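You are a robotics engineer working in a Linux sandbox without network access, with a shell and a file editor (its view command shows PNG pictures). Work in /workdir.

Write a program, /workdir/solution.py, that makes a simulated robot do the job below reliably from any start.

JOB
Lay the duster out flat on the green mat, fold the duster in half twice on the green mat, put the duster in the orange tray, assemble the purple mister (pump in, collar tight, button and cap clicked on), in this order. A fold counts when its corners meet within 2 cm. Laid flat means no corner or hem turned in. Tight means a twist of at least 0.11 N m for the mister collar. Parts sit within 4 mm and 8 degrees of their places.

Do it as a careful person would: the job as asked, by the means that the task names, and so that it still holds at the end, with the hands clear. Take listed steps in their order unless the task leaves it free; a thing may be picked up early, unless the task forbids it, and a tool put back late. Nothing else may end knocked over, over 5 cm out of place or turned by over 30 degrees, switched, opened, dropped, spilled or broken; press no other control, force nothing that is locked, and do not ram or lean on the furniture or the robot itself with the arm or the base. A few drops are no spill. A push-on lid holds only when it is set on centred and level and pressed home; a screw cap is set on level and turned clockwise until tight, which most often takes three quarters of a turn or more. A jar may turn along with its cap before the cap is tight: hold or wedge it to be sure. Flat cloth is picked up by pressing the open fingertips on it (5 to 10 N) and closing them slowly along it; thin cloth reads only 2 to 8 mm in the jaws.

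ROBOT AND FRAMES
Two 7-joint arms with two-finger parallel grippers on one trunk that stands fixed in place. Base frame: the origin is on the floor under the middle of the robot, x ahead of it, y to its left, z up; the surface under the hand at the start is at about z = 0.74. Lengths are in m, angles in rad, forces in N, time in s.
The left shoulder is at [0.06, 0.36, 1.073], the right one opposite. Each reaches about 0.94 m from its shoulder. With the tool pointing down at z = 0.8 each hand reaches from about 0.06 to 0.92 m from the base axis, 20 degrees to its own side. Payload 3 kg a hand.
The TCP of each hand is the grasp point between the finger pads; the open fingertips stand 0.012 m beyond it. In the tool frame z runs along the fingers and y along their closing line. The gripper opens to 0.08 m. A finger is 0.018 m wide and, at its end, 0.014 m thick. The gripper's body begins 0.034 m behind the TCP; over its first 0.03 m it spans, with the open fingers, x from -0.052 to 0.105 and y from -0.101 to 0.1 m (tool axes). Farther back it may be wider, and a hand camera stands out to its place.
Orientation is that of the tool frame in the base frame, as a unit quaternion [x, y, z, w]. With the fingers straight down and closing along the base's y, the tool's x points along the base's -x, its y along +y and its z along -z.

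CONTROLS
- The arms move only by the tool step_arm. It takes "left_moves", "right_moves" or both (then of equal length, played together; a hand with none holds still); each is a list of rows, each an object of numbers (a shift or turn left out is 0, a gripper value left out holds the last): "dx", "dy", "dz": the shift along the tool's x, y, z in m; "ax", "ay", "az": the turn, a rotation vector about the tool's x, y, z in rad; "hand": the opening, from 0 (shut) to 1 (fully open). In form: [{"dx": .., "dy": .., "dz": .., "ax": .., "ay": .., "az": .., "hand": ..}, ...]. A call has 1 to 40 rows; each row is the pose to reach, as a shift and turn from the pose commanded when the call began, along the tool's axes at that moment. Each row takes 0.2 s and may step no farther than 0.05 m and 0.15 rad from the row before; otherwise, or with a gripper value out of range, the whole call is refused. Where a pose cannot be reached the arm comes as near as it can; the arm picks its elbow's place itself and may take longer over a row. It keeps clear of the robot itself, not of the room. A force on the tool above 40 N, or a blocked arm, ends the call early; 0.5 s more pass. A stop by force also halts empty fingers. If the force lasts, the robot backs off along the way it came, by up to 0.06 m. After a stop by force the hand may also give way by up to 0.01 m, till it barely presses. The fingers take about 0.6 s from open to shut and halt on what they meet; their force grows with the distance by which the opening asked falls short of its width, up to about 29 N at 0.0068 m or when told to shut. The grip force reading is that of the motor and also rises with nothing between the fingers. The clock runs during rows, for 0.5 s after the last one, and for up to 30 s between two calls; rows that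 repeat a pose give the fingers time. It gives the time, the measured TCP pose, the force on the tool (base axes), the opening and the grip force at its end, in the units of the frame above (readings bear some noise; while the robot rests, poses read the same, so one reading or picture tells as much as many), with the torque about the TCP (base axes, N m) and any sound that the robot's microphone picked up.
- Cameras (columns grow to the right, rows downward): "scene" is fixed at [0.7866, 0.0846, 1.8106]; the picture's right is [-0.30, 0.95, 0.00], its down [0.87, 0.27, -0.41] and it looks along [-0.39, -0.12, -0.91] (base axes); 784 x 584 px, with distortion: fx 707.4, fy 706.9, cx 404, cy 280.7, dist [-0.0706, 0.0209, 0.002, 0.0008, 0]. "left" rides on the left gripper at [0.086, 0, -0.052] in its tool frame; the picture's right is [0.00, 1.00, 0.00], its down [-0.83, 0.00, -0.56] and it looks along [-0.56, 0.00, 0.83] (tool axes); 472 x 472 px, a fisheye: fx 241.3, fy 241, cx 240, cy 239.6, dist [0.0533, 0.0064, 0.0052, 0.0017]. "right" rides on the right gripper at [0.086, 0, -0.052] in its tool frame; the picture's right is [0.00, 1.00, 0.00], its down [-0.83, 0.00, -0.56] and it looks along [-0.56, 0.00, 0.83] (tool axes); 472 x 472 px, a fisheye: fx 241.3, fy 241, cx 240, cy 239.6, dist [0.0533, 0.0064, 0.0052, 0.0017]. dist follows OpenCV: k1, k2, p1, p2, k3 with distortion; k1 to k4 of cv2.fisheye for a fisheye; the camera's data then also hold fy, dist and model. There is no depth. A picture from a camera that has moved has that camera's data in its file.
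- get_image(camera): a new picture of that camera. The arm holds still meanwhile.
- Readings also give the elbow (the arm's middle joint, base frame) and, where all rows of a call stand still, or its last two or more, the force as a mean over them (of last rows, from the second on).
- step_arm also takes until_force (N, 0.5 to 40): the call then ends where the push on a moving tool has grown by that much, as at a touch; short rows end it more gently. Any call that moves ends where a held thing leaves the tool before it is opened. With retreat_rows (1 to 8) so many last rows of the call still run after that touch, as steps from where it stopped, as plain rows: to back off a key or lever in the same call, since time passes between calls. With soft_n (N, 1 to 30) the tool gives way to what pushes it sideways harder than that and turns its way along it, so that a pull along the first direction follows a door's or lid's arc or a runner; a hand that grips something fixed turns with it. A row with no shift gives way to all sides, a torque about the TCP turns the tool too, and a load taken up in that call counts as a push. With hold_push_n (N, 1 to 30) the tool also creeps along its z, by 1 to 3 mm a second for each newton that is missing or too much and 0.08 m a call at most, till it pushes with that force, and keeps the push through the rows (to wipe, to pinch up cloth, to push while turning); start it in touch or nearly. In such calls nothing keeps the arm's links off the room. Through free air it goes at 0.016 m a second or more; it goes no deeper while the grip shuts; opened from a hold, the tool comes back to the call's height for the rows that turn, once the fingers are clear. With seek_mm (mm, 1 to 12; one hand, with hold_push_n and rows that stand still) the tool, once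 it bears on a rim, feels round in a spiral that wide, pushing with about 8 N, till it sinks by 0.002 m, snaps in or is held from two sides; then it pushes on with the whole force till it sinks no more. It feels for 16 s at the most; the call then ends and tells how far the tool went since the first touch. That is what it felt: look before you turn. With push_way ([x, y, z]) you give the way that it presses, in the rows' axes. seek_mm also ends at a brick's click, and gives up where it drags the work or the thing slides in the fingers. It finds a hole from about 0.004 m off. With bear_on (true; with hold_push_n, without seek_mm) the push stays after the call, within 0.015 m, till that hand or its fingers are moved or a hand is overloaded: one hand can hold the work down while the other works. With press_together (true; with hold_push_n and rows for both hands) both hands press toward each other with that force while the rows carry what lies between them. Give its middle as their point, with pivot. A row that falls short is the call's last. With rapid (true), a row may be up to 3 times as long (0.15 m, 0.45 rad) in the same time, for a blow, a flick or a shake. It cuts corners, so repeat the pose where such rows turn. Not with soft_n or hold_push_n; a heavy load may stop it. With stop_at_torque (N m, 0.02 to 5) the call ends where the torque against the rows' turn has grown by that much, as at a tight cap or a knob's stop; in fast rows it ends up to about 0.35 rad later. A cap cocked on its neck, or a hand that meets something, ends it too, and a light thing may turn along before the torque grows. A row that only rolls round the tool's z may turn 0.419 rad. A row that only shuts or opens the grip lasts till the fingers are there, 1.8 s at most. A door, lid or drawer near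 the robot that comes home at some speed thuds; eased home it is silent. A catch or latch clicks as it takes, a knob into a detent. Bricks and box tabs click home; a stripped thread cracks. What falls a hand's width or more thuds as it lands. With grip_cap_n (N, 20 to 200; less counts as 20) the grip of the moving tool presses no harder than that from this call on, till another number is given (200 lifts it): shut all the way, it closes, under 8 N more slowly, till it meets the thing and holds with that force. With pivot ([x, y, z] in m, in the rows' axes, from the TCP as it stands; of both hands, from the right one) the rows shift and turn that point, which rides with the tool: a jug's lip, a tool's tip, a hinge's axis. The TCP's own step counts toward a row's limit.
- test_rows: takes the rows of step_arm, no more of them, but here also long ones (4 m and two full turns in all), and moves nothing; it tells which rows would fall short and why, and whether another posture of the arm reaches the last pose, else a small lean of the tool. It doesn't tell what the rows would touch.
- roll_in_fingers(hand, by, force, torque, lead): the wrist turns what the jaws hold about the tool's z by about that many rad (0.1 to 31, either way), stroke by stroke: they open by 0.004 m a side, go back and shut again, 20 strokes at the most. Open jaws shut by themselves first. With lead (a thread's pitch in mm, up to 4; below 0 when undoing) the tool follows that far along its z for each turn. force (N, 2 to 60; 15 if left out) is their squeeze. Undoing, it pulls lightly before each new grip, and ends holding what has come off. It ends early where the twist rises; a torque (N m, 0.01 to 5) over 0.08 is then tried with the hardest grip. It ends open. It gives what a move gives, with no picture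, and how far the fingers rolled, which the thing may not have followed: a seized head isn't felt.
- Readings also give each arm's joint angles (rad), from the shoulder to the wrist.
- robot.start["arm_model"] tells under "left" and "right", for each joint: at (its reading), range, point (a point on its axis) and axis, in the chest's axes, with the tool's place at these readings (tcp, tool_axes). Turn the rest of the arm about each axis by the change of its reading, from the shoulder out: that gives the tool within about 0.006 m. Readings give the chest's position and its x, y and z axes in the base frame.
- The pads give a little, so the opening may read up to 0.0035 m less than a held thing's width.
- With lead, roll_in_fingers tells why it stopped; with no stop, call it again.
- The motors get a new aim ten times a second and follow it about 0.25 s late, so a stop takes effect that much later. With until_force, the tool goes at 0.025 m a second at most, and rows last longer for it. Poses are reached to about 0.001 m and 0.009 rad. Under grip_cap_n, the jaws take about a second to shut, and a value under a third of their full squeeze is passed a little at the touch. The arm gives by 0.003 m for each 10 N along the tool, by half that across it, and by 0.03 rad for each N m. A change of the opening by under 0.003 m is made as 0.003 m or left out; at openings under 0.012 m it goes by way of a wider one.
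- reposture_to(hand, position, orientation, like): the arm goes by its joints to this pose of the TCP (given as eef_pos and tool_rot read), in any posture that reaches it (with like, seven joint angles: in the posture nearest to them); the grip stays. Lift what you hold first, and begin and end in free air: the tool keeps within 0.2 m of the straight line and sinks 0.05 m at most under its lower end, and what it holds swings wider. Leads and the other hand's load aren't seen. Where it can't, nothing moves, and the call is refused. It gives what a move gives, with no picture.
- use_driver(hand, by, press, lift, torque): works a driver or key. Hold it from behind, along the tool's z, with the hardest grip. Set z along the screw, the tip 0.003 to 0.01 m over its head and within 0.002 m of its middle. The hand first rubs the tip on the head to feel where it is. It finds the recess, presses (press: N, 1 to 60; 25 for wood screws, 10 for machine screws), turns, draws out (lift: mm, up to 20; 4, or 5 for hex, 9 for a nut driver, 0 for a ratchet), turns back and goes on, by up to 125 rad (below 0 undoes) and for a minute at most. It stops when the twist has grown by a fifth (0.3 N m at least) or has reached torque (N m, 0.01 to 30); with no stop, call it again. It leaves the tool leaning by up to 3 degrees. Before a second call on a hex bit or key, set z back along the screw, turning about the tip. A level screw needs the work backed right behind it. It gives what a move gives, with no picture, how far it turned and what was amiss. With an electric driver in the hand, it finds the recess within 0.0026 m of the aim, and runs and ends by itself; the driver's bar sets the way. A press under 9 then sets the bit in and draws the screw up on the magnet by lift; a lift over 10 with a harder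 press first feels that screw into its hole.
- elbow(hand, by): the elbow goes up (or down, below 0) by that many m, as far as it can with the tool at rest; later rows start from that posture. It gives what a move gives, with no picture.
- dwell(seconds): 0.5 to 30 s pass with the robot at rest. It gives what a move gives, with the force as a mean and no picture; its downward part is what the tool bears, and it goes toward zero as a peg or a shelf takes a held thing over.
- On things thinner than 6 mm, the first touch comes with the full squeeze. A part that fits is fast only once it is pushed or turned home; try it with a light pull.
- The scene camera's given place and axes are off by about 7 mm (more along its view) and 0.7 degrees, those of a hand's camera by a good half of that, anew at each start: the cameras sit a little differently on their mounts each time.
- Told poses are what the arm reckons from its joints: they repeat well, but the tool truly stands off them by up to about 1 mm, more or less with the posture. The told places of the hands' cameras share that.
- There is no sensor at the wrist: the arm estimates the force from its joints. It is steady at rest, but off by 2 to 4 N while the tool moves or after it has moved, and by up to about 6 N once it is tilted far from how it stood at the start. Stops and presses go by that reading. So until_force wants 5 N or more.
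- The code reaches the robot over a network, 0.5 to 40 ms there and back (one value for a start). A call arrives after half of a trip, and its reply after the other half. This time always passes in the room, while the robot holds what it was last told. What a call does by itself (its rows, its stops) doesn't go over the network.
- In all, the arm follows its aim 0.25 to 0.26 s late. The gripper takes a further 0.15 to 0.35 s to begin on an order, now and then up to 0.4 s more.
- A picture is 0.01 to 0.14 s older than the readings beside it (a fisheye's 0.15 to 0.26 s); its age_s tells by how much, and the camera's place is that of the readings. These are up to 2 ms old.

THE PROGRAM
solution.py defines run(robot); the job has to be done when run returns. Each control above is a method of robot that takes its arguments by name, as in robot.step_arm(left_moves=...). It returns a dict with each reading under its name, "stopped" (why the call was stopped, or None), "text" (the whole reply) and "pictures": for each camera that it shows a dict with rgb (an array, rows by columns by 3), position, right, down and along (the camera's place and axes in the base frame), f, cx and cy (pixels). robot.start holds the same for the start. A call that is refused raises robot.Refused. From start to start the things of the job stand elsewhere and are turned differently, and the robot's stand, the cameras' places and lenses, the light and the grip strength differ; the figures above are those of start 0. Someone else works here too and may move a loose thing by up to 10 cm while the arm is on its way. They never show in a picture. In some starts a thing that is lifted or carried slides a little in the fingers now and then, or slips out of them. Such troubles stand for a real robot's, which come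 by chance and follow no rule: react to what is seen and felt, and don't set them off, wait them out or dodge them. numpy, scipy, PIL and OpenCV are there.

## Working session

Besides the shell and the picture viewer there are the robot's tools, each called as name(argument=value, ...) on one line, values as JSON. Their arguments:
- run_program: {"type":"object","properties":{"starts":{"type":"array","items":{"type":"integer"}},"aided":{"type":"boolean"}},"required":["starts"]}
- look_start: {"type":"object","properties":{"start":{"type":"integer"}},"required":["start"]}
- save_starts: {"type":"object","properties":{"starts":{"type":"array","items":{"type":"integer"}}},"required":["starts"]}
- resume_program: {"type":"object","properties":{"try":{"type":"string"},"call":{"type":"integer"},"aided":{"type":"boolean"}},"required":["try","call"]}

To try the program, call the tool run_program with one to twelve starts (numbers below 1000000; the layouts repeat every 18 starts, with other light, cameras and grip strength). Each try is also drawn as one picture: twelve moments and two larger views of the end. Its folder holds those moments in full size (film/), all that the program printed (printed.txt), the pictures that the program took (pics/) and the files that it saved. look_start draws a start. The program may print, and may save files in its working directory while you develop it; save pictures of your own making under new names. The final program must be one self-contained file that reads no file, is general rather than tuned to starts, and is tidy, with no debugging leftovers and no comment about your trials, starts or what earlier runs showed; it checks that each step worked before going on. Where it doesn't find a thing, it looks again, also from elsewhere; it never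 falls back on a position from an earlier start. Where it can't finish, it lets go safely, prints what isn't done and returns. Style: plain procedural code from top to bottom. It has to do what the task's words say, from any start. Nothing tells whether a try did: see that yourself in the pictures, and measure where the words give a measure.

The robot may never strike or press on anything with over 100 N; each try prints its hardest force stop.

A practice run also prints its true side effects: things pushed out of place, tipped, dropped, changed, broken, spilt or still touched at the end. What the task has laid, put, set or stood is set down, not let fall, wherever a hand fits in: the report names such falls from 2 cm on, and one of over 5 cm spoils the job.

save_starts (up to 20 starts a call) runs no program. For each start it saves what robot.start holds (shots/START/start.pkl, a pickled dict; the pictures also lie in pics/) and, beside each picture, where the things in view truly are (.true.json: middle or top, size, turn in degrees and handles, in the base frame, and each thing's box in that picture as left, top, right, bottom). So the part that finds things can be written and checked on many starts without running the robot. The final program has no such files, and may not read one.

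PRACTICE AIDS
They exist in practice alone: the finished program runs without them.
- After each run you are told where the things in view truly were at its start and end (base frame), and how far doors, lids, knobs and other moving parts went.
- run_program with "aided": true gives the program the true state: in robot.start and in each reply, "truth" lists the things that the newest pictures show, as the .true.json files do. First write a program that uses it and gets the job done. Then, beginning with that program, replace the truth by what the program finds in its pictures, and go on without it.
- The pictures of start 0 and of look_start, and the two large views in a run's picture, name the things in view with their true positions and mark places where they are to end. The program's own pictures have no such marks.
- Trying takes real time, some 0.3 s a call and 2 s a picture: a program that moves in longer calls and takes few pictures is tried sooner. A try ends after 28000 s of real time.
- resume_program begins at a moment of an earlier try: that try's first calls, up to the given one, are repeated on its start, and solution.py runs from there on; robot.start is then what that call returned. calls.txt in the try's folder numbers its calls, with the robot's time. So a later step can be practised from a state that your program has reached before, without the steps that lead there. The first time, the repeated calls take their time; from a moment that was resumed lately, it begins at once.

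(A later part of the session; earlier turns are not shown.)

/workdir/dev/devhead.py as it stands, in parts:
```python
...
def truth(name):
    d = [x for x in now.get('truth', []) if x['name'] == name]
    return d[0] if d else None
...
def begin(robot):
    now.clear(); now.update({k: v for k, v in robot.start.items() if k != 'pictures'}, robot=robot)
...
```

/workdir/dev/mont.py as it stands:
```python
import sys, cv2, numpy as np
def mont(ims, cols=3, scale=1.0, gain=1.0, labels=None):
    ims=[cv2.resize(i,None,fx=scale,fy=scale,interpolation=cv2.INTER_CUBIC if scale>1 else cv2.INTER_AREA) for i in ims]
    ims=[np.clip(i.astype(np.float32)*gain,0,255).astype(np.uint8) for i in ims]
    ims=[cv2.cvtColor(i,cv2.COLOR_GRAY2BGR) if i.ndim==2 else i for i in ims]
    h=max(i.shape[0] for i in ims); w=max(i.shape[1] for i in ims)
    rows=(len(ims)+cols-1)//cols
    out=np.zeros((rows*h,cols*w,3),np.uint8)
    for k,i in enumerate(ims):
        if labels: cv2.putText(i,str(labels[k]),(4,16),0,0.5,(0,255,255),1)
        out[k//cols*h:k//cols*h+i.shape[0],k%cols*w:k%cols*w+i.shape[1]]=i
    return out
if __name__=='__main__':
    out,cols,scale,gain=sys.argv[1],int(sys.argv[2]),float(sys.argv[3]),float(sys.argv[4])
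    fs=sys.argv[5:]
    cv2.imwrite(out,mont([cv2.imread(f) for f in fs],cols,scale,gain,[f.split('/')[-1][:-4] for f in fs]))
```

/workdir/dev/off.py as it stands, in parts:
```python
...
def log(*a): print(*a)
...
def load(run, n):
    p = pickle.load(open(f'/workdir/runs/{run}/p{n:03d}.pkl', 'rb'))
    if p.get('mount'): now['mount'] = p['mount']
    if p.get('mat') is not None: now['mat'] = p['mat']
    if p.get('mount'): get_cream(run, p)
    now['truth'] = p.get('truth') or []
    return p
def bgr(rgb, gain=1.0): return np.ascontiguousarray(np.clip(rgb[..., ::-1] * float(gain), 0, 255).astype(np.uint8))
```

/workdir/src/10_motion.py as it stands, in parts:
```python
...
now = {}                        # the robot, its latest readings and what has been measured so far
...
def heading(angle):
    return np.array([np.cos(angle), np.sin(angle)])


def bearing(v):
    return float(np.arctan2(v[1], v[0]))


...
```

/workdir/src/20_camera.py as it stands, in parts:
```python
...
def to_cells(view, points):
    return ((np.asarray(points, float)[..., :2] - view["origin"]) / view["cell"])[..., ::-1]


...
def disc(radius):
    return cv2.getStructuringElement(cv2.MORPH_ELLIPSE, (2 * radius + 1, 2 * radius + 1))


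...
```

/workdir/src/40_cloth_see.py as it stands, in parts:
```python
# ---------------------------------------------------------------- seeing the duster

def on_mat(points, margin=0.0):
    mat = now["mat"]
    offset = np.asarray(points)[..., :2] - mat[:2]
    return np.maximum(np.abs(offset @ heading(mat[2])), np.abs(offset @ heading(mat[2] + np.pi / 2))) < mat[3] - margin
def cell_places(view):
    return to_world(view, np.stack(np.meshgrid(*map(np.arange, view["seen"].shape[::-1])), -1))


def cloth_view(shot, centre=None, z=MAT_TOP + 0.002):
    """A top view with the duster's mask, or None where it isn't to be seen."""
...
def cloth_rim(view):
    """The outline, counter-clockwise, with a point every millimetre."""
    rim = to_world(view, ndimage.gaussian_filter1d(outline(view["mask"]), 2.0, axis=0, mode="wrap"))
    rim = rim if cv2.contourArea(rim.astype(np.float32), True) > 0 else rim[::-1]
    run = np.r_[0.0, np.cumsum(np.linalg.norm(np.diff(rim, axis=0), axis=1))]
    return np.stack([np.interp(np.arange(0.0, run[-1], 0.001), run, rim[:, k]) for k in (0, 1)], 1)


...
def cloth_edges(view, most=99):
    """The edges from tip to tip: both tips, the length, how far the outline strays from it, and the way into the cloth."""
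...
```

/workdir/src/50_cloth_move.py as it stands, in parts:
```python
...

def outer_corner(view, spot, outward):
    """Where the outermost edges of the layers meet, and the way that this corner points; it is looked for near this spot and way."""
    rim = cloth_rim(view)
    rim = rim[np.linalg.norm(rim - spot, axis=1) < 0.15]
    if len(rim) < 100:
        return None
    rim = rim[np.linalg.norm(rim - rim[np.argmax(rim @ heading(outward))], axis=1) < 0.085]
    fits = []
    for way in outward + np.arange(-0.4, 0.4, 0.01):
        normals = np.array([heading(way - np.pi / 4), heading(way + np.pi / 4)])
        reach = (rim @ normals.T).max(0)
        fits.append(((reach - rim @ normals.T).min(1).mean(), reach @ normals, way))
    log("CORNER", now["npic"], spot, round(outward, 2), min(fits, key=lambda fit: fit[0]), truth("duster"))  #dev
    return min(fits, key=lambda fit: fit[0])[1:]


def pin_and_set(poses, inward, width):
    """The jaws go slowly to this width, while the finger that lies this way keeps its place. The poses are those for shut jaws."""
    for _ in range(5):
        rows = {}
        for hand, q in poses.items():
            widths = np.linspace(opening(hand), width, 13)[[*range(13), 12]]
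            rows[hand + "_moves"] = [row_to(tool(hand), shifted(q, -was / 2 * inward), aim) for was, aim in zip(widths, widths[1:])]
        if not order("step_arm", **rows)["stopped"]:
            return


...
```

View /workdir/v/a.png

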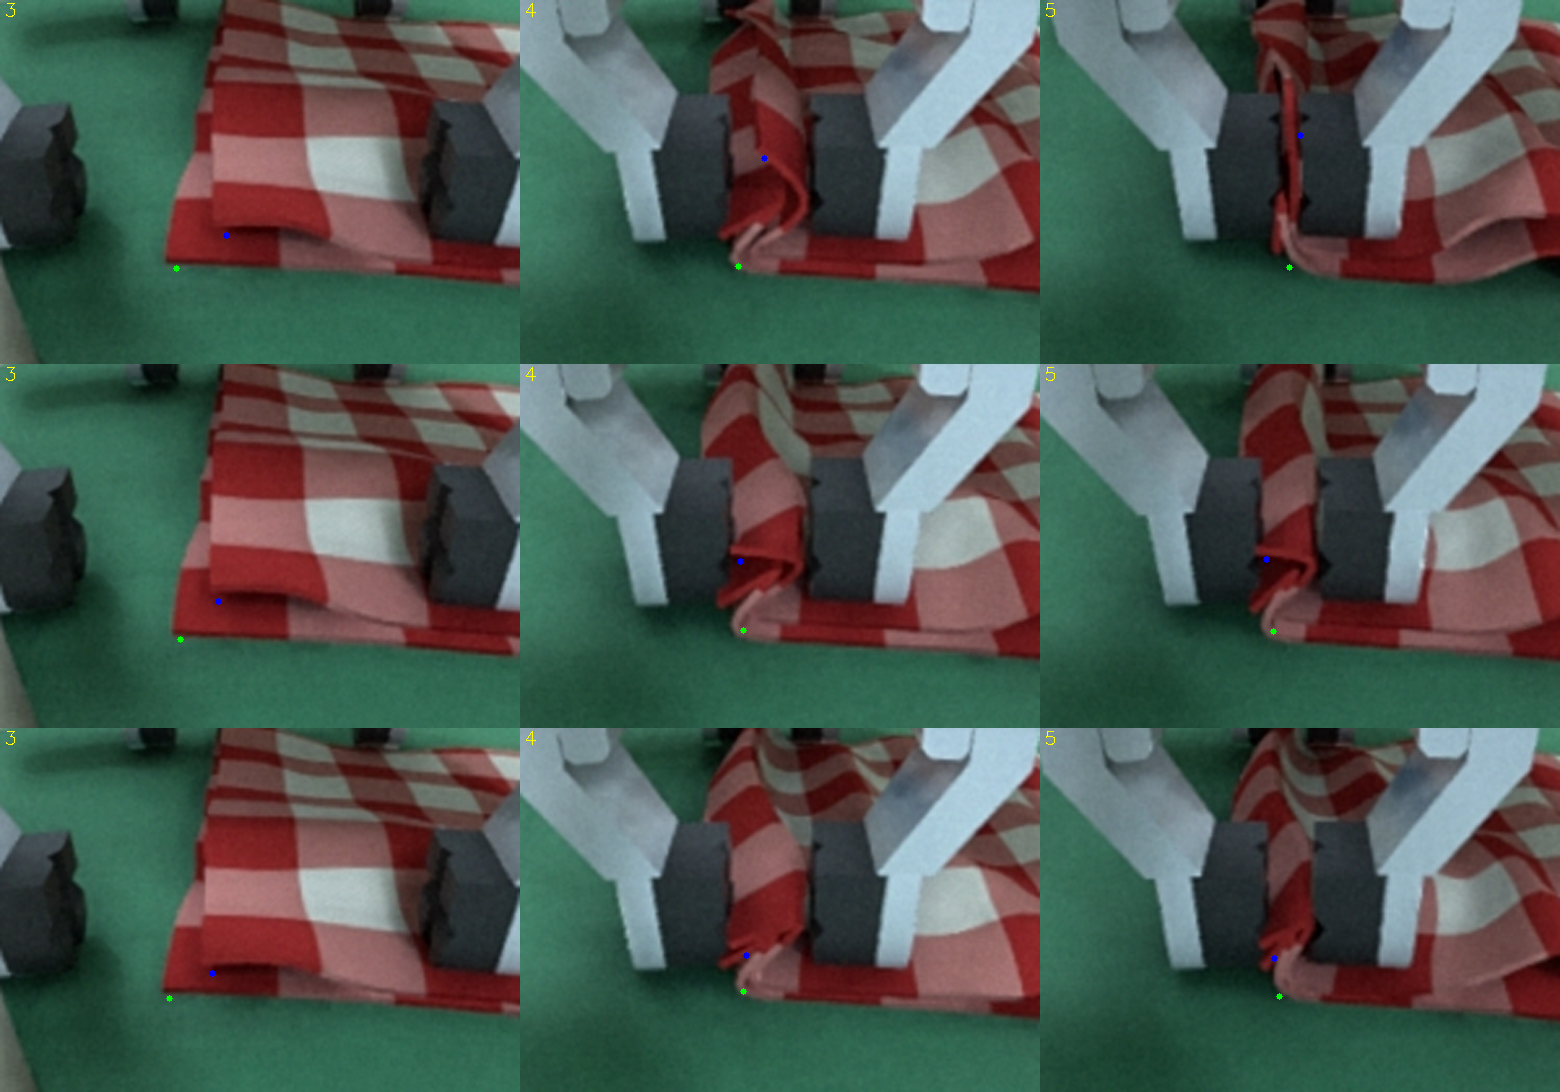

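```bash
cd /workdir && cat dev/off.py; grep -l "LOOK.*fold2" runs/*/log.txt | tr '\n' ' '; echo; grep -h "LOOK" runs/050_start*/log.txt | sed "s/{'name.*lies_open/ /" | cut -c1-150 | awk '$8>0.85' | head -50
```

```text
"""exec this for offline work"""
import sys, glob
sys.path.insert(0, '/workdir/dev')
exec(open('/workdir/dev/devhead.py').read() + ''.join(open(f).read() for f in sorted(glob.glob('/workdir/src/*.py'))))
from mont import mont
def log(*a): print(*a)
np.set_printoptions(suppress=True, linewidth=200)
def load(run, n):
    p = pickle.load(open(f'/workdir/runs/{run}/p{n:03d}.pkl', 'rb'))
    if p.get('mount'): now['mount'] = p['mount']
    if p.get('mat') is not None: now['mat'] = p['mat']
    if p.get('mount'): get_cream(run, p)
    now['truth'] = p.get('truth') or []
    return p
def bgr(rgb, gain=1.0): return np.ascontiguousarray(np.clip(rgb[..., ::-1] * float(gain), 0, 255).astype(np.uint8))
runs/026_start6/log.txt runs/027_start6/log.txt runs/032_start6/log.txt runs/033_start6/log.txt runs/034_start6/log.txt runs/035_start6/log.txt runs/036_start6/log.txt runs/051_start9/log.txt runs/055_start9/log.txt runs/056_start9/log.txt runs/059_start9/log.txt runs/061_start9/log.txt runs/063_start9/log.txt runs/064_start9/log.txt runs/065_start9/log.txt runs/066_start9/log.txt runs/069_start9/log.txt runs/075_start9/log.txt runs/076_start9/log.txt runs/077_start9/log.txt runs/078_start9/log.txt runs/079_start9/log.txt runs/080_start9/log.txt runs/081_start9/log.txt runs/083_start9/log.txt runs/084_start9/log.txt runs/085_start9/log.txt runs/086_start9/log.txt runs/087_start9/log.txt runs/088_start9/log.txt runs/089_start9/log.txt 
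LOOK 20 flat? call 139 t 210.8 0.952 [(301, 5), (302, 5), (301, 5), (286, 31)]  ': 0.92}
LOOK 21 flat? call 150 t 225.3 0.936 [(282, 3), (295, 4), (290, 11), (290, 17)]  ': 0.92}
LOOK 22 flat? call 165 t 248.0 0.975 [(297, 5), (300, 4), (297, 2), (298, 15)]  ': 0.96}
LOOK 23 flat? call 176 t 263.6 0.977 [(296, 6), (299, 5), (298, 5), (291, 11)]  ': 0.96}
LOOK 21 flat? call 182 t 250.9 0.928 [(299, 6), (295, 3), (302, 11), (285, 36)]  ': 0.91}
LOOK 22 flat? call 193 t 265.7 0.916 [(290, 8), (290, 4), (286, 7), (298, 19)]  ': 0.9}
LOOK 23 flat? call 207 t 285.1 0.95 [(297, 6), (291, 3), (303, 7), (294, 18)]  ': 0.94}
LOOK 24 flat? call 218 t 298.3 0.944 [(291, 5), (292, 3), (298, 6), (295, 14)]  ': 0.93}
LOOK 17 flat? call 97 t 138.8 0.855 [(306, 4), (290, 24), (229, 12), (289, 6)]  ': 0.85}
LOOK 18 flat? call 103 t 145.8 0.856 [(307, 3), (290, 24), (230, 12), (291, 5)]  ': 0.85}
LOOK 20 flat? call 140 t 204.3 0.935 [(295, 6), (295, 2), (301, 9), (290, 33)]  ': 0.91}
LOOK 21 flat? call 151 t 219.2 0.933 [(274, 8), (292, 2), (286, 5), (297, 11)]  ': 0.91}
LOOK 22 flat? call 165 t 238.8 0.982 [(306, 2), (292, 2), (302, 4), (293, 15)]  ': 0.95}
LOOK 23 flat? call 176 t 255.3 0.958 [(305, 5), (292, 3), (292, 4), (287, 14)]  ': 0.93}
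LOOK 27 flat? call 244 t 366.2 0.957 [(298, 4), (303, 3), (296, 8), (293, 23)]  ': 0.92}
LOOK 28 flat? call 255 t 382.8 0.929 [(294, 4), (302, 4), (274, 4), (293, 12)]  ': 0.91}
LOOK 29 flat? call 269 t 404.3 0.983 [(295, 5), (306, 5), (296, 2), (300, 10)]  ': 0.97}
LOOK 20 flat? call 145 t 198.8 0.926 [(290, 6), (294, 4), (293, 12), (294, 24)]  ': 0.91}
LOOK 21 flat? call 159 t 219.1 0.96 [(300, 4), (294, 4), (295, 9), (299, 16)]  ': 0.94}
LOOK 25 flat? call 228 t 329.9 0.963 [(289, 6), (302, 5), (297, 6), (298, 20)]  ': 0.95}
LOOK 26 flat? call 242 t 351.9 1.0 [(300, 4), (303, 5), (296, 4), (301, 8)]  ': 0.99}
LOOK 26 flat? call 220 t 340.6 0.93 [(297, 4), (304, 3), (276, 7), (303, 13)]  ': 0.91}
LOOK 27 flat? call 234 t 361.7 0.965 [(302, 5), (304, 2), (294, 6), (301, 16)]  ': 0.95}
LOOK 28 flat? call 245 t 376.0 0.957 [(298, 3), (298, 3), (288, 6), (297, 8)]  ': 0.94}
LOOK 32 flat? call 311 t 487.6 0.938 [(296, 9), (303, 2), (292, 7), (293, 26)]  ': 0.92}
LOOK 33 flat? call 322 t 501.8 0.888 [(271, 9), (294, 1), (276, 14), (305, 8)]  ': 0.86}
LOOK 37 flat? call 390 t 609.4 0.926 [(292, 10), (303, 2), (286, 10), (300, 25)]  ': 0.9}
LOOK 38 flat? call 406 t 630.7 0.959 [(298, 4), (303, 1), (292, 7), (299, 16)]  ': 0.93}
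LOOK 39 flat? call 417 t 645.8 0.965 [(297, 5), (303, 2), (288, 6), (291, 9)]  ': 0.95}
LOOK 40 flat? call 433 t 667.0 0.985 [(302, 3), (302, 2), (300, 3), (298, 14)]  ': 0.96}
LOOK 29 flat? call 285 t 440.1 0.958 [(304, 4), (305, 10), (304, 3), (287, 32)]  ': 0.93}
LOOK 30 flat? call 300 t 463.1 0.979 [(297, 4), (304, 10), (298, 6), (296, 17)]  ': 0.95}
LOOK 31 flat? call 311 t 476.1 0.959 [(294, 3), (300, 10), (293, 5), (291, 11)]  ': 0.94}
LOOK 20 flat? call 139 t 207.2 0.941 [(290, 4), (300, 4), (300, 7), (290, 33)]  ': 0.92}
LOOK 21 flat? call 153 t 227.1 0.999 [(298, 2), (300, 4), (296, 3), (301, 4)]  ': 0.99}
```

```bash
cd /workdir && cat > dev/t32.py <<'EOF'
exec(open('/workdir/dev/off.py').read())
import re
items=[]
for f in sorted(glob.glob('/workdir/runs/0[5-8]*/log.txt')):
    run=f.split('/')[-2]
    for l in open(f):
        m=re.match(r'LOOK (\d+) fold2',l)
        if m: items.append((run,int(m.group(1))))
items=[('050_start9',21)]+items
ims=[];lab=[]
for run,n in items:
    p=load(run,n); v=cloth_view(p)
    t=truth('duster'); c=np.array(t['own_corners']); g=max(np.linalg.norm((a-b)[:2]) for a in c for b in c)
    m=cloth_rim(v).mean(0); cc=to_cells(v,m).astype(int); h=125 if run[:3]!='050' else 200
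    im=bgr(v['rgb'],1.3)[max(0,cc[1]-h):cc[1]+h,max(0,cc[0]-h):cc[0]+h]
    for q,col in zip(to_cells(v,c),[(255,255,0),(0,255,255),(255,0,0),(0,255,0)]): cv2.circle(im,(int(q[0]-cc[0]+h),int(q[1]-cc[1]+h)),2,col,-1)
    ims.append(cv2.resize(im,(250,250))[::-1,::-1].copy()); lab.append(f'{run[:3]}:{n} {g*1000:.0f}')
cv2.imwrite('/workdir/v/a.png',mont(ims,6,1.0,1,lab))
EOF
python3 dev/t32.py
```

```text
(no output)
```

View /workdir/v/a.png

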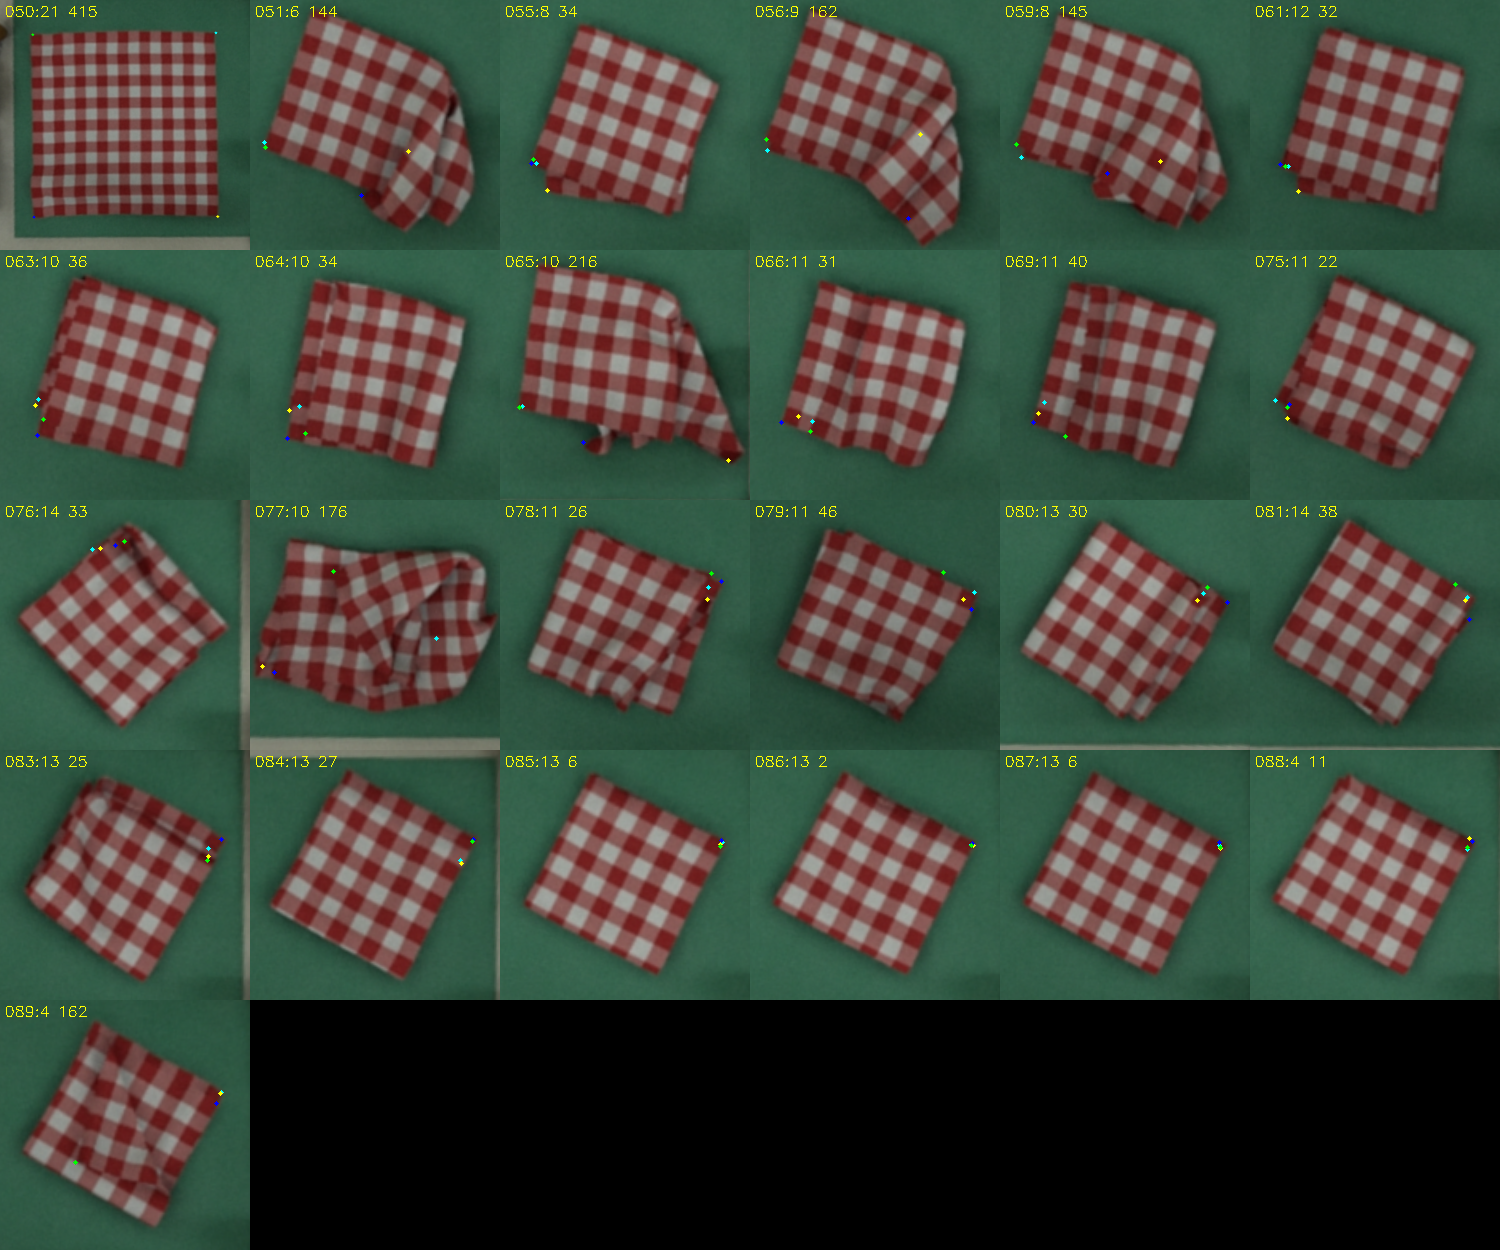

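```bash
cd /workdir && cat >> src/40_cloth_see.py <<'EOF'


def outer_corner(view, spot, outward):
    """Where the outermost edges of the layers meet, and the way that this corner points; it is looked for near this spot and way."""
    rim = cloth_rim(view)
    rim = rim[np.linalg.norm(rim - spot, axis=1) < 0.15]
    if len(rim) < 100:
        return None
    rim = rim[np.linalg.norm(rim - rim[np.argmax(rim @ heading(outward))], axis=1) < 0.085]
    fits = []
    for way in outward + np.arange(-0.4, 0.4, 0.01):
        normals = np.array([heading(way - np.pi / 4), heading(way + np.pi / 4)])
        reach = (rim @ normals.T).max(0)
        fits.append(((reach - rim @ normals.T).min(1).mean(), reach @ normals, way))
    log("CORNER", now.get("npic"), spot, round(outward, 2), min(fits, key=lambda fit: fit[0]), truth("duster"))  #dev
    return min(fits, key=lambda fit: fit[0])[1:]


def stripes(view, corner, inward):
    """The top layer's stripes that run across this way: how evenly they lie where they are worst (1 is quite even),
    and how far inside the corner they begin."""
    inner = ndimage.distance_transform_edt(view["mask"]) * view["cell"]
    weight, places = (inner > 0.004).astype(np.float32), cell_places(view) - corner
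    wave = np.exp(-2j * np.pi * (places @ heading(inward) / STRIPES - 0.25))

    def local(values):
        return ndimage.gaussian_filter(values * weight, 0.017 / view["cell"]) / (ndimage.gaussian_filter(weight, 0.017 / view["cell"]) + 1e-6)

    signal = (view["red"] - local(view["red"])) * wave
    near, inside = local(signal.real) + 1j * local(signal.imag), inner > 0.014
    mean, start = near[inside].mean(), near[inside & (np.linalg.norm(places, axis=-1) < 0.07)].sum()
    return (near[inside] / mean).real.min(), -np.angle(start) * STRIPES / (2 * np.pi)
EOF
python3 - <<'EOF'
import re
s=open('/workdir/src/50_cloth_move.py').read()
a=s.index('def outer_corner'); b=s.index('def pin_and_set')
s=s[:a]+s[b:]
open('/workdir/src/50_cloth_move.py','w').write(s)
s=open('/workdir/src/40_cloth_see.py').read()
s=s.replace("seeing the duster\n","seeing the duster\n\nSTRIPES = 0.04                  # from one red stripe to the next\n\n",1)
open('/workdir/src/40_cloth_see.py','w').write(s)
EOF
cat > dev/t33.py <<'EOF'
exec(open('/workdir/dev/off.py').read())
import re
def log(*a): pass
p=load('050_start9',21); v=cloth_view(p); pl=cell_places(v); m=cv2.erode(v['mask'].astype(np.uint8),disc(5))>0
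e=cloth_edges(v)
for k in (0,1):
    u=pl[m]@heading(e[k]['inward']); r=v['red'][m]-v['red'][m].mean()
    P=np.arange(0.03,0.06,0.0002); print(P[np.argmax([abs((r*np.exp(2j*np.pi*u/q)).mean()) for q in P])])
items=[]
for f in sorted(glob.glob('/workdir/runs/0[5-8]*/log.txt')):
    run=f.split('/')[-2]
    for l in open(f):
        m=re.match(r'LOOK (\d+) fold2',l)
        if m: items.append((run,int(m.group(1))))
for run,n in items:
    p=load(run,n); v=cloth_view(p)
    t=truth('duster'); c=np.array(t['own_corners']); g=max(np.linalg.norm((a-b)[:2]) for a in c for b in c)
    m=cloth_rim(v).mean(0); out=bearing(np.median(c[:,:2],0)-m)
    t0=time.time(); tip,out=outer_corner(v,m+0.1*heading(out),out)
    rim=cloth_rim(v)
    print(run,n,'gap',round(g*1000),[(round(a,2),round(b*1000),round(1000*np.ptp(rim@heading(w)))) for w in (out+0.75*np.pi,out-0.75*np.pi) for a,b in [stripes(v,tip,w)]],round(time.time()-t0,2))
EOF
python3 dev/t33.py | sed 's/np.float[0-9]*//g'
```

```text
0.03499999999999997
0.03479999999999997
051_start9 6 gap 144 [((-1.01), -2, 217), ((-0.49), -2, 182)] 0.49
055_start9 8 gap 34 [((0.13), -4, 162), ((0.2), 19, 174)] 0.48
056_start9 9 gap 162 [((-1.11), -3, 211), ((-1.47), 4, 193)] 0.49
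059_start9 8 gap 145 [((-3.37), 5, 235), ((-1.46), 7, 169)] 0.48
061_start9 12 gap 32 [((0.03), 0, 164), ((0.3), 15, 172)] 0.47
063_start9 10 gap 36 [((-0.75), 8, 166), ((-0.96), 10, 172)] 0.47
064_start9 10 gap 34 [((-1.64), 17, 166), ((-0.27), 3, 175)] 0.47
065_start9 10 gap 216 [((-6.6), 16, 278), ((-10.45), 1, 181)] 0.46
066_start9 11 gap 31 [((-1.3), -5, 163), ((0.26), 2, 163)] 0.47
069_start9 11 gap 40 [((-0.83), -3, 157), ((0.06), 4, 168)] 0.47
075_start9 11 gap 22 [((-0.21), 8, 163), ((-0.28), 5, 160)] 0.48
076_start9 14 gap 33 [((-1.68), 11, 160), ((-0.29), 1, 158)] 0.48
077_start9 10 gap 176 [((-2.38), 17, 225), ((-24.17), 2, 187)] 0.48
078_start9 11 gap 26 [((-0.68), 3, 161), ((-0.61), 8, 164)] 0.47
079_start9 11 gap 46 [((-1.01), -1, 172), ((-1.34), 0, 168)] 0.48
080_start9 13 gap 30 [((-0.4), 13, 161), ((0.35), 1, 163)] 0.46
081_start9 14 gap 38 [((0.13), -10, 161), ((0.31), -2, 161)] 0.45
083_start9 13 gap 25 [((-0.4), -2, 158), ((-1.84), 13, 172)] 0.47
084_start9 13 gap 27 [((0.25), -2, 159), ((-0.01), -4, 166)] 0.45
085_start9 13 gap 6 [((0.44), -1, 158), ((0.37), -2, 156)] 0.45
086_start9 13 gap 2 [((0.37), -1, 158), ((0.18), -2, 156)] 0.47
087_start9 13 gap 6 [((0.27), -1, 160), ((0.07), -2, 158)] 0.48
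088_start9 4 gap 11 [((-0.07), -2, 158), ((0.05), -3, 157)] 0.47
089_start9 4 gap 162 [((-1.67), -3, 159), ((0.01), 9, 158)] 0.47
```

```bash
cd /workdir && cat > dev/t34.py <<'EOF'
exec(open('/workdir/dev/off.py').read())
import re
def log(*a): pass
ims=[];lab=[]
for f in sorted(glob.glob('/workdir/runs/050*/log.txt')):
    run=f.split('/')[-2]
    n=[int(l.split()[1]) for l in open(f) if l.startswith('LOOK')][-1]
    p=load(run,n); v=cloth_view(p); pl=cell_places(v); m=cv2.erode(v['mask'].astype(np.uint8),disc(5))>0
    e=cloth_edges(v,4); out=[]
    for k in (0,1):
        u=pl[m]@heading(e[k]['inward']); r=v['red'][m]-v['red'][m].mean()
        P=np.arange(0.025,0.07,0.0002); out.append(round(P[np.argmax([abs((r*np.exp(2j*np.pi*u/q)).mean()) for q in P])],4))
    print(run,n,out,truth('duster')['lies_open'])
    ims.append(bgr(v['rgb'],1.3)[90:490,90:490][::-1,::-1].copy()); lab.append(run+' %.2f'%truth('duster')['lies_open'])
cv2.imwrite('/workdir/v/a.png',mont(ims,4,0.95,1,lab))
EOF
python3 dev/t34.py | sed 's/np.float[0-9]*//g'
```

```text
050_start0 24 [(0.0324), (0.0262)] 0.4
050_start14 25 [(0.0352), (0.035)] 0.5
050_start15 26 [(0.035), (0.0342)] 0.49
050_start20 31 [(0.0348), (0.0346)] 0.49
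050_start25 29 [(0.0348), (0.034)] 0.59
050_start31 28 [(0.0348), (0.035)] 0.5
050_start35 22 [(0.0372), (0.0522)] 0.19
050_start4 42 [(0.0346), (0.0352)] 0.5
050_start6 33 [(0.0348), (0.0348)] 0.49
050_start9 23 [(0.0354), (0.0348)] 0.51
```

View /workdir/v/a.png

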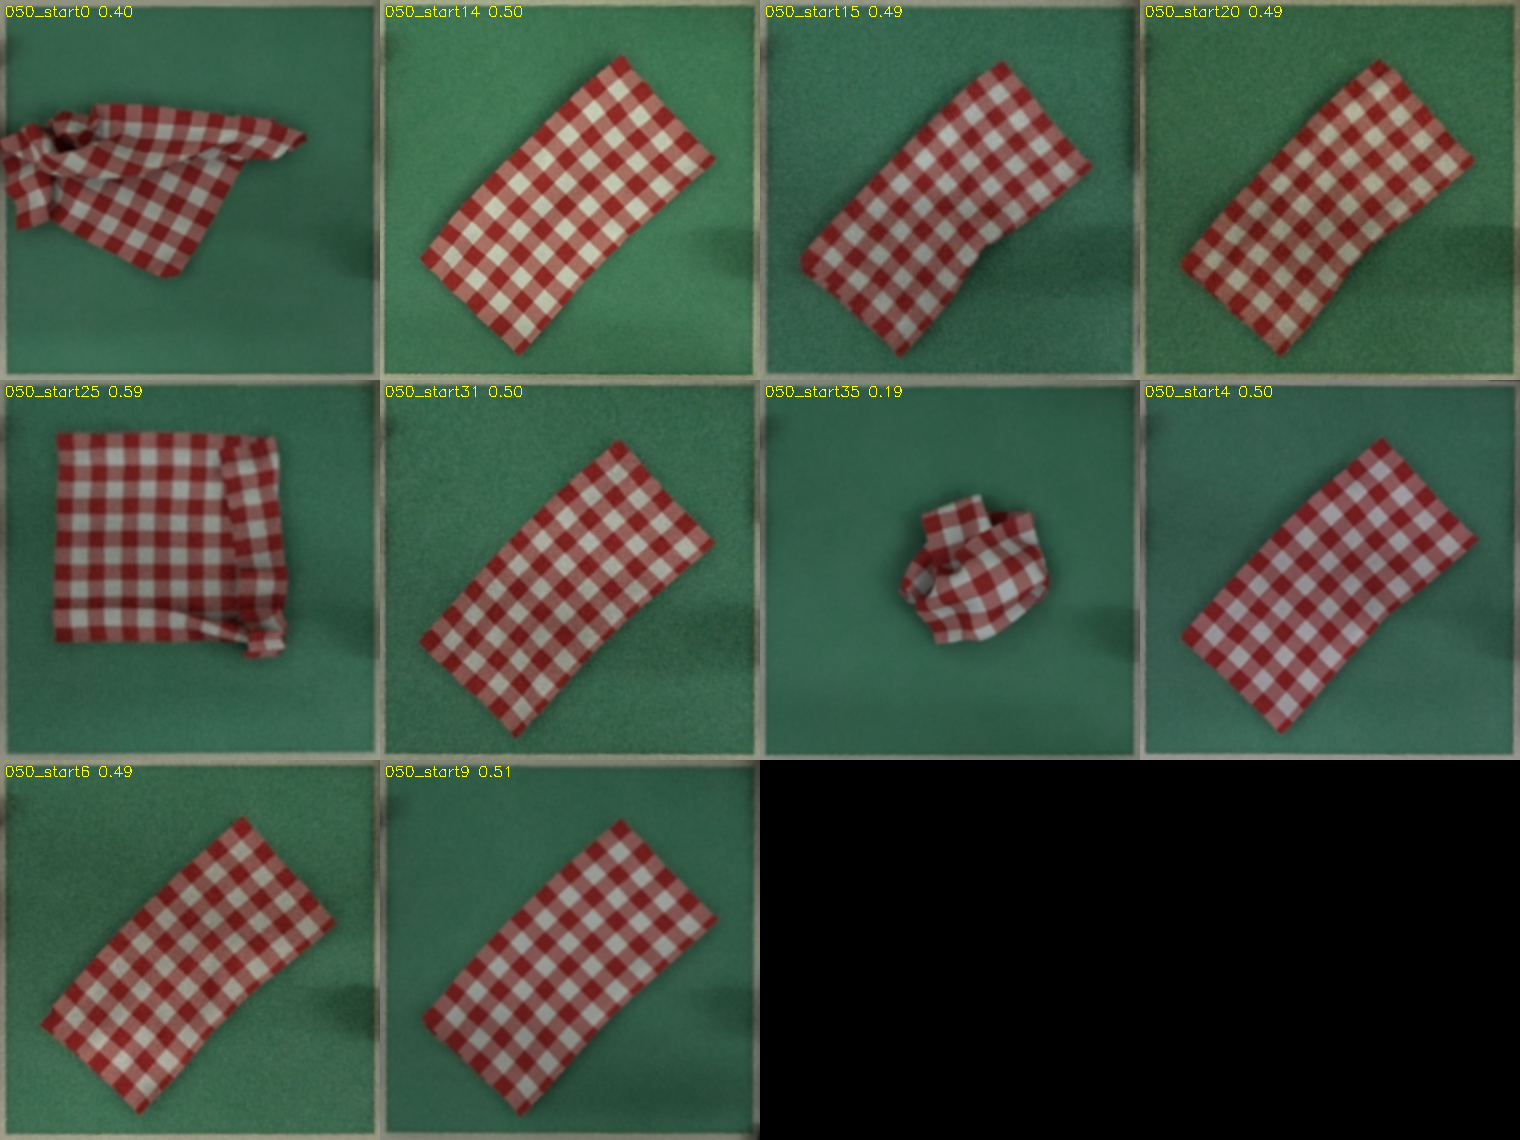

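```bash
cd /workdir && sed -i 's/^STRIPES = 0.04   /STRIPES = 0.0353 /' src/40_cloth_see.py && cat >> dev/t33.py <<'EOF'
ims=[];lab=[]
for f in sorted(glob.glob('/workdir/runs/050*/log.txt')):
    run=f.split('/')[-2]
    for l in open(f):
        w=l.split()
        if w and w[0]=='LOOK' and len(w)>8 and (float(w[7])>0.95 or w[2]!='flat?'):
            p=load(run,int(w[1])); v=cloth_view(p); e=cloth_edges(v,4); t=truth('duster')
            if len(e)<4: continue
            k=int(np.argmax([np.cos(x['inward']) for x in e]))
            r=[(round(a,2),round(b*1000)) for x in (e[k],e[k-1]) for a,b in [stripes(v,e[k]['tips'][0]['at'],x['inward'])]]
            c=np.array(t['own_corners']); 
            print(run,w[1],w[2],w[7],t['lies_open'],t['top_z'],r,[(int(x['length']*1000),int(x['stray']*1000),int(x['tips'][0]['blunt']*1000)) for x in e],(c[:,2]*1000-743).round())
            if w[2]=='flat?':
                ims.append(bgr(v['rgb'],1.3)[110:470,110:470][::-1,::-1].copy()); lab.append(run[9:]+':'+w[1]+' %.2f'%t['lies_open'])
cv2.imwrite('/workdir/v/a.png',mont(ims,5,0.85,1,lab))
EOF
python3 dev/t33.py | sed 's/np.float[0-9]*//g'
```

```text
0.03499999999999997
0.03479999999999997
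051_start9 6 gap 144 [((-0.57), 2, 217), ((-0.7), 3, 182)] 0.48
055_start9 8 gap 34 [((0.28), 1, 162), ((0.19), -13, 174)] 0.48
056_start9 9 gap 162 [((-0.67), 2, 211), ((-0.87), 9, 193)] 0.48
059_start9 8 gap 145 [((-1.16), 9, 235), ((0.05), 11, 169)] 0.46
061_start9 12 gap 32 [((0.2), 4, 164), ((0.22), -16, 172)] 0.47
063_start9 10 gap 36 [((0.53), 13, 166), ((0.27), 14, 172)] 0.46
064_start9 10 gap 34 [((-0.89), -15, 166), ((0.21), 7, 175)] 0.46
065_start9 10 gap 216 [((-5.5), -15, 278), ((-12.89), 6, 181)] 0.46
066_start9 11 gap 31 [((-2.6), -1, 163), ((0.79), 6, 163)] 0.48
069_start9 11 gap 40 [((-1.93), 0, 157), ((0.75), 9, 168)] 0.49
075_start9 11 gap 22 [((0.57), 12, 163), ((0.57), 10, 160)] 0.49
076_start9 14 gap 33 [((-0.12), 14, 160), ((0.68), 5, 158)] 0.47
077_start9 10 gap 176 [((-1.63), -15, 225), ((-10.4), 7, 187)] 0.46
078_start9 11 gap 26 [((-0.97), 7, 161), ((0.22), 12, 164)] 0.46
079_start9 11 gap 46 [((0.3), 4, 172), ((-0.36), 5, 168)] 0.46
080_start9 13 gap 30 [((-0.26), -16, 161), ((0.69), 6, 163)] 0.46
081_start9 14 gap 38 [((0.69), -4, 161), ((0.72), 3, 161)] 0.46
083_start9 13 gap 25 [((0.75), 3, 158), ((-0.87), -17, 172)] 0.46
084_start9 13 gap 27 [((0.82), 3, 159), ((0.74), 1, 166)] 0.46
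085_start9 13 gap 6 [((0.79), 3, 158), ((0.78), 3, 156)] 0.46
086_start9 13 gap 2 [((0.8), 4, 158), ((0.8), 2, 156)] 0.46
087_start9 13 gap 6 [((0.76), 4, 160), ((0.82), 3, 158)] 0.46
088_start9 4 gap 11 [((0.8), 3, 158), ((0.77), 2, 157)] 0.46
089_start9 4 gap 162 [((-0.56), 2, 159), ((0.3), 13, 158)] 0.45
050_start14 20 flat? 0.952 0.92 0.767 [((0.71), 6), ((0.18), -5)] [(301, 5, 6), (302, 5, 1), (301, 5, 3), (286, 31, 5)] [1. 4. 1. 4.]
050_start14 22 flat? 0.975 0.96 0.756 [((0.56), 4), ((0.88), -1)] [(297, 5, 5), (300, 4, 1), (297, 2, 3), (298, 15, 5)] [1. 4. 1. 4.]
050_start14 23 flat? 0.977 0.96 0.756 [((0.68), 2), ((0.57), -4)] [(296, 6, 6), (299, 5, 1), (298, 5, 1), (291, 11, 3)] [1. 3. 1. 4.]
050_start14 24 fold1 0.516 0.5 0.759 [((0.59), 0), ((0.61), -3)] [(294, 8, 2), (153, 2, 2), (306, 8, 2), (150, 2, 2)] [10.  1.  2. 13.]
050_start15 25 fold1 0.504 0.49 0.772 [((-1.21), 8), ((0.36), 0)] [(286, 22, 2), (153, 2, 2), (314, 7, 4), (154, 7, 9)] [ 2.  1. 11. 16.]
050_start20 22 flat? 0.982 0.95 0.757 [((0.67), 4), ((0.49), 0)] [(306, 2, 3), (292, 2, 3), (302, 4, 2), (293, 15, 4)] [1. 2. 1. 3.]
050_start20 23 flat? 0.958 0.93 0.757 [((0.34), -3), ((0.31), 0)] [(305, 5, 3), (292, 3, 4), (292, 4, 2), (287, 14, 4)] [1. 2. 1. 3.]
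050_start20 27 flat? 0.957 0.92 0.766 [((0.24), 4), ((0.64), -7)] [(298, 4, 7), (303, 3, 4), (296, 8, 2), (293, 23, 7)] [1. 3. 1. 2.]
050_start20 29 flat? 0.983 0.97 0.756 [((0.75), 1), ((0.8), 1)] [(295, 5, 4), (306, 5, 4), (296, 2, 2), (300, 10, 5)] [1. 3. 1. 2.]
050_start20 30 fold1 0.503 0.48 0.768 [((-0.14), 6), ((0.48), -3)] [(292, 19, 3), (154, 5, 3), (314, 7, 6), (150, 2, 5)] [1. 1. 7. 9.]
050_start31 21 flat? 0.96 0.94 0.765 [((0.3), -1), ((0.34), -5)] [(300, 4, 5), (294, 4, 4), (295, 9, 3), (299, 16, 6)] [2. 5. 1. 2.]
050_start31 25 flat? 0.963 0.95 0.761 [((-0.15), 4), ((0.49), -3)] [(289, 6, 6), (302, 5, 2), (297, 6, 3), (298, 20, 4)] [4. 2. 3. 6.]
050_start31 26 flat? 1.0 0.99 0.753 [((0.51), 2), ((0.77), 0)] [(300, 4, 2), (303, 5, 2), (296, 4, 4), (301, 8, 3)] [4. 6. 2. 6.]
050_start31 27 fold1 0.509 0.49 0.759 [((0.61), 3), ((0.59), -2)] [(297, 9, 2), (153, 2, 3), (307, 7, 3), (149, 2, 3)] [4. 1. 1. 8.]
050_start4 27 flat? 0.965 0.95 0.762 [((0.53), 0), ((0.7), 2)] [(302, 5, 5), (304, 2, 3), (294, 6, 3), (301, 16, 9)] [1. 1. 1. 3.]
050_start4 28 flat? 0.957 0.94 0.758 [((0.02), -7), ((0.64), 4)] [(298, 3, 3), (298, 3, 4), (288, 6, 3), (297, 8, 8)] [1. 1. 1. 3.]
050_start4 38 flat? 0.959 0.93 0.767 [((-0.26), -4), ((0.67), -2)] [(298, 4, 7), (303, 1, 3), (292, 7, 3), (299, 16, 6)] [3. 1. 1. 3.]
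050_start4 39 flat? 0.965 0.95 0.766 [((0.15), -7), ((0.02), 0)] [(297, 5, 2), (303, 2, 2), (288, 6, 4), (291, 9, 7)] [2. 1. 1. 3.]
050_start4 40 flat? 0.985 0.96 0.76 [((0.7), 2), ((0.75), 1)] [(302, 3, 4), (302, 2, 2), (300, 3, 3), (298, 14, 5)] [2. 1. 2. 3.]
050_start4 41 fold1 0.508 0.49 0.767 [((0.36), 3), ((0.69), 0)] [(295, 20, 2), (153, 2, 3), (306, 7, 3), (154, 2, 4)] [6. 4. 1. 5.]
050_start6 29 flat? 0.958 0.93 0.768 [((0.68), 8), ((-0.08), -2)] [(304, 4, 5), (305, 10, 2), (304, 3, 11), (287, 32, 9)] [1. 1. 4. 1.]
050_start6 30 flat? 0.979 0.95 0.763 [((0.69), 2), ((0.66), -5)] [(297, 4, 4), (304, 10, 3), (298, 6, 11), (296, 17, 4)] [1. 1. 4. 1.]
050_start6 31 flat? 0.959 0.94 0.758 [((0.29), -1), ((0.22), 0)] [(294, 3, 3), (300, 10, 3), (293, 5, 11), (291, 11, 6)] [1. 1. 4. 1.]
050_start6 32 fold1 0.51 0.49 0.76 [((-0.13), 6), ((0.5), -3)] [(155, 2, 3), (312, 8, 2), (147, 1, 3), (292, 12, 2)] [2. 1. 6. 3.]
050_start9 21 flat? 0.999 0.99 0.753 [((0.58), 0), ((0.8), 0)] [(298, 2, 3), (300, 4, 2), (296, 3, 3), (301, 4, 3)] [1. 1. 1. 6.]
050_start9 22 fold1 0.512 0.5 0.764 [((0.38), 5), ((0.68), -2)] [(295, 12, 3), (153, 1, 3), (307, 8, 2), (151, 5, 5)] [3. 1. 2. 7.]
```

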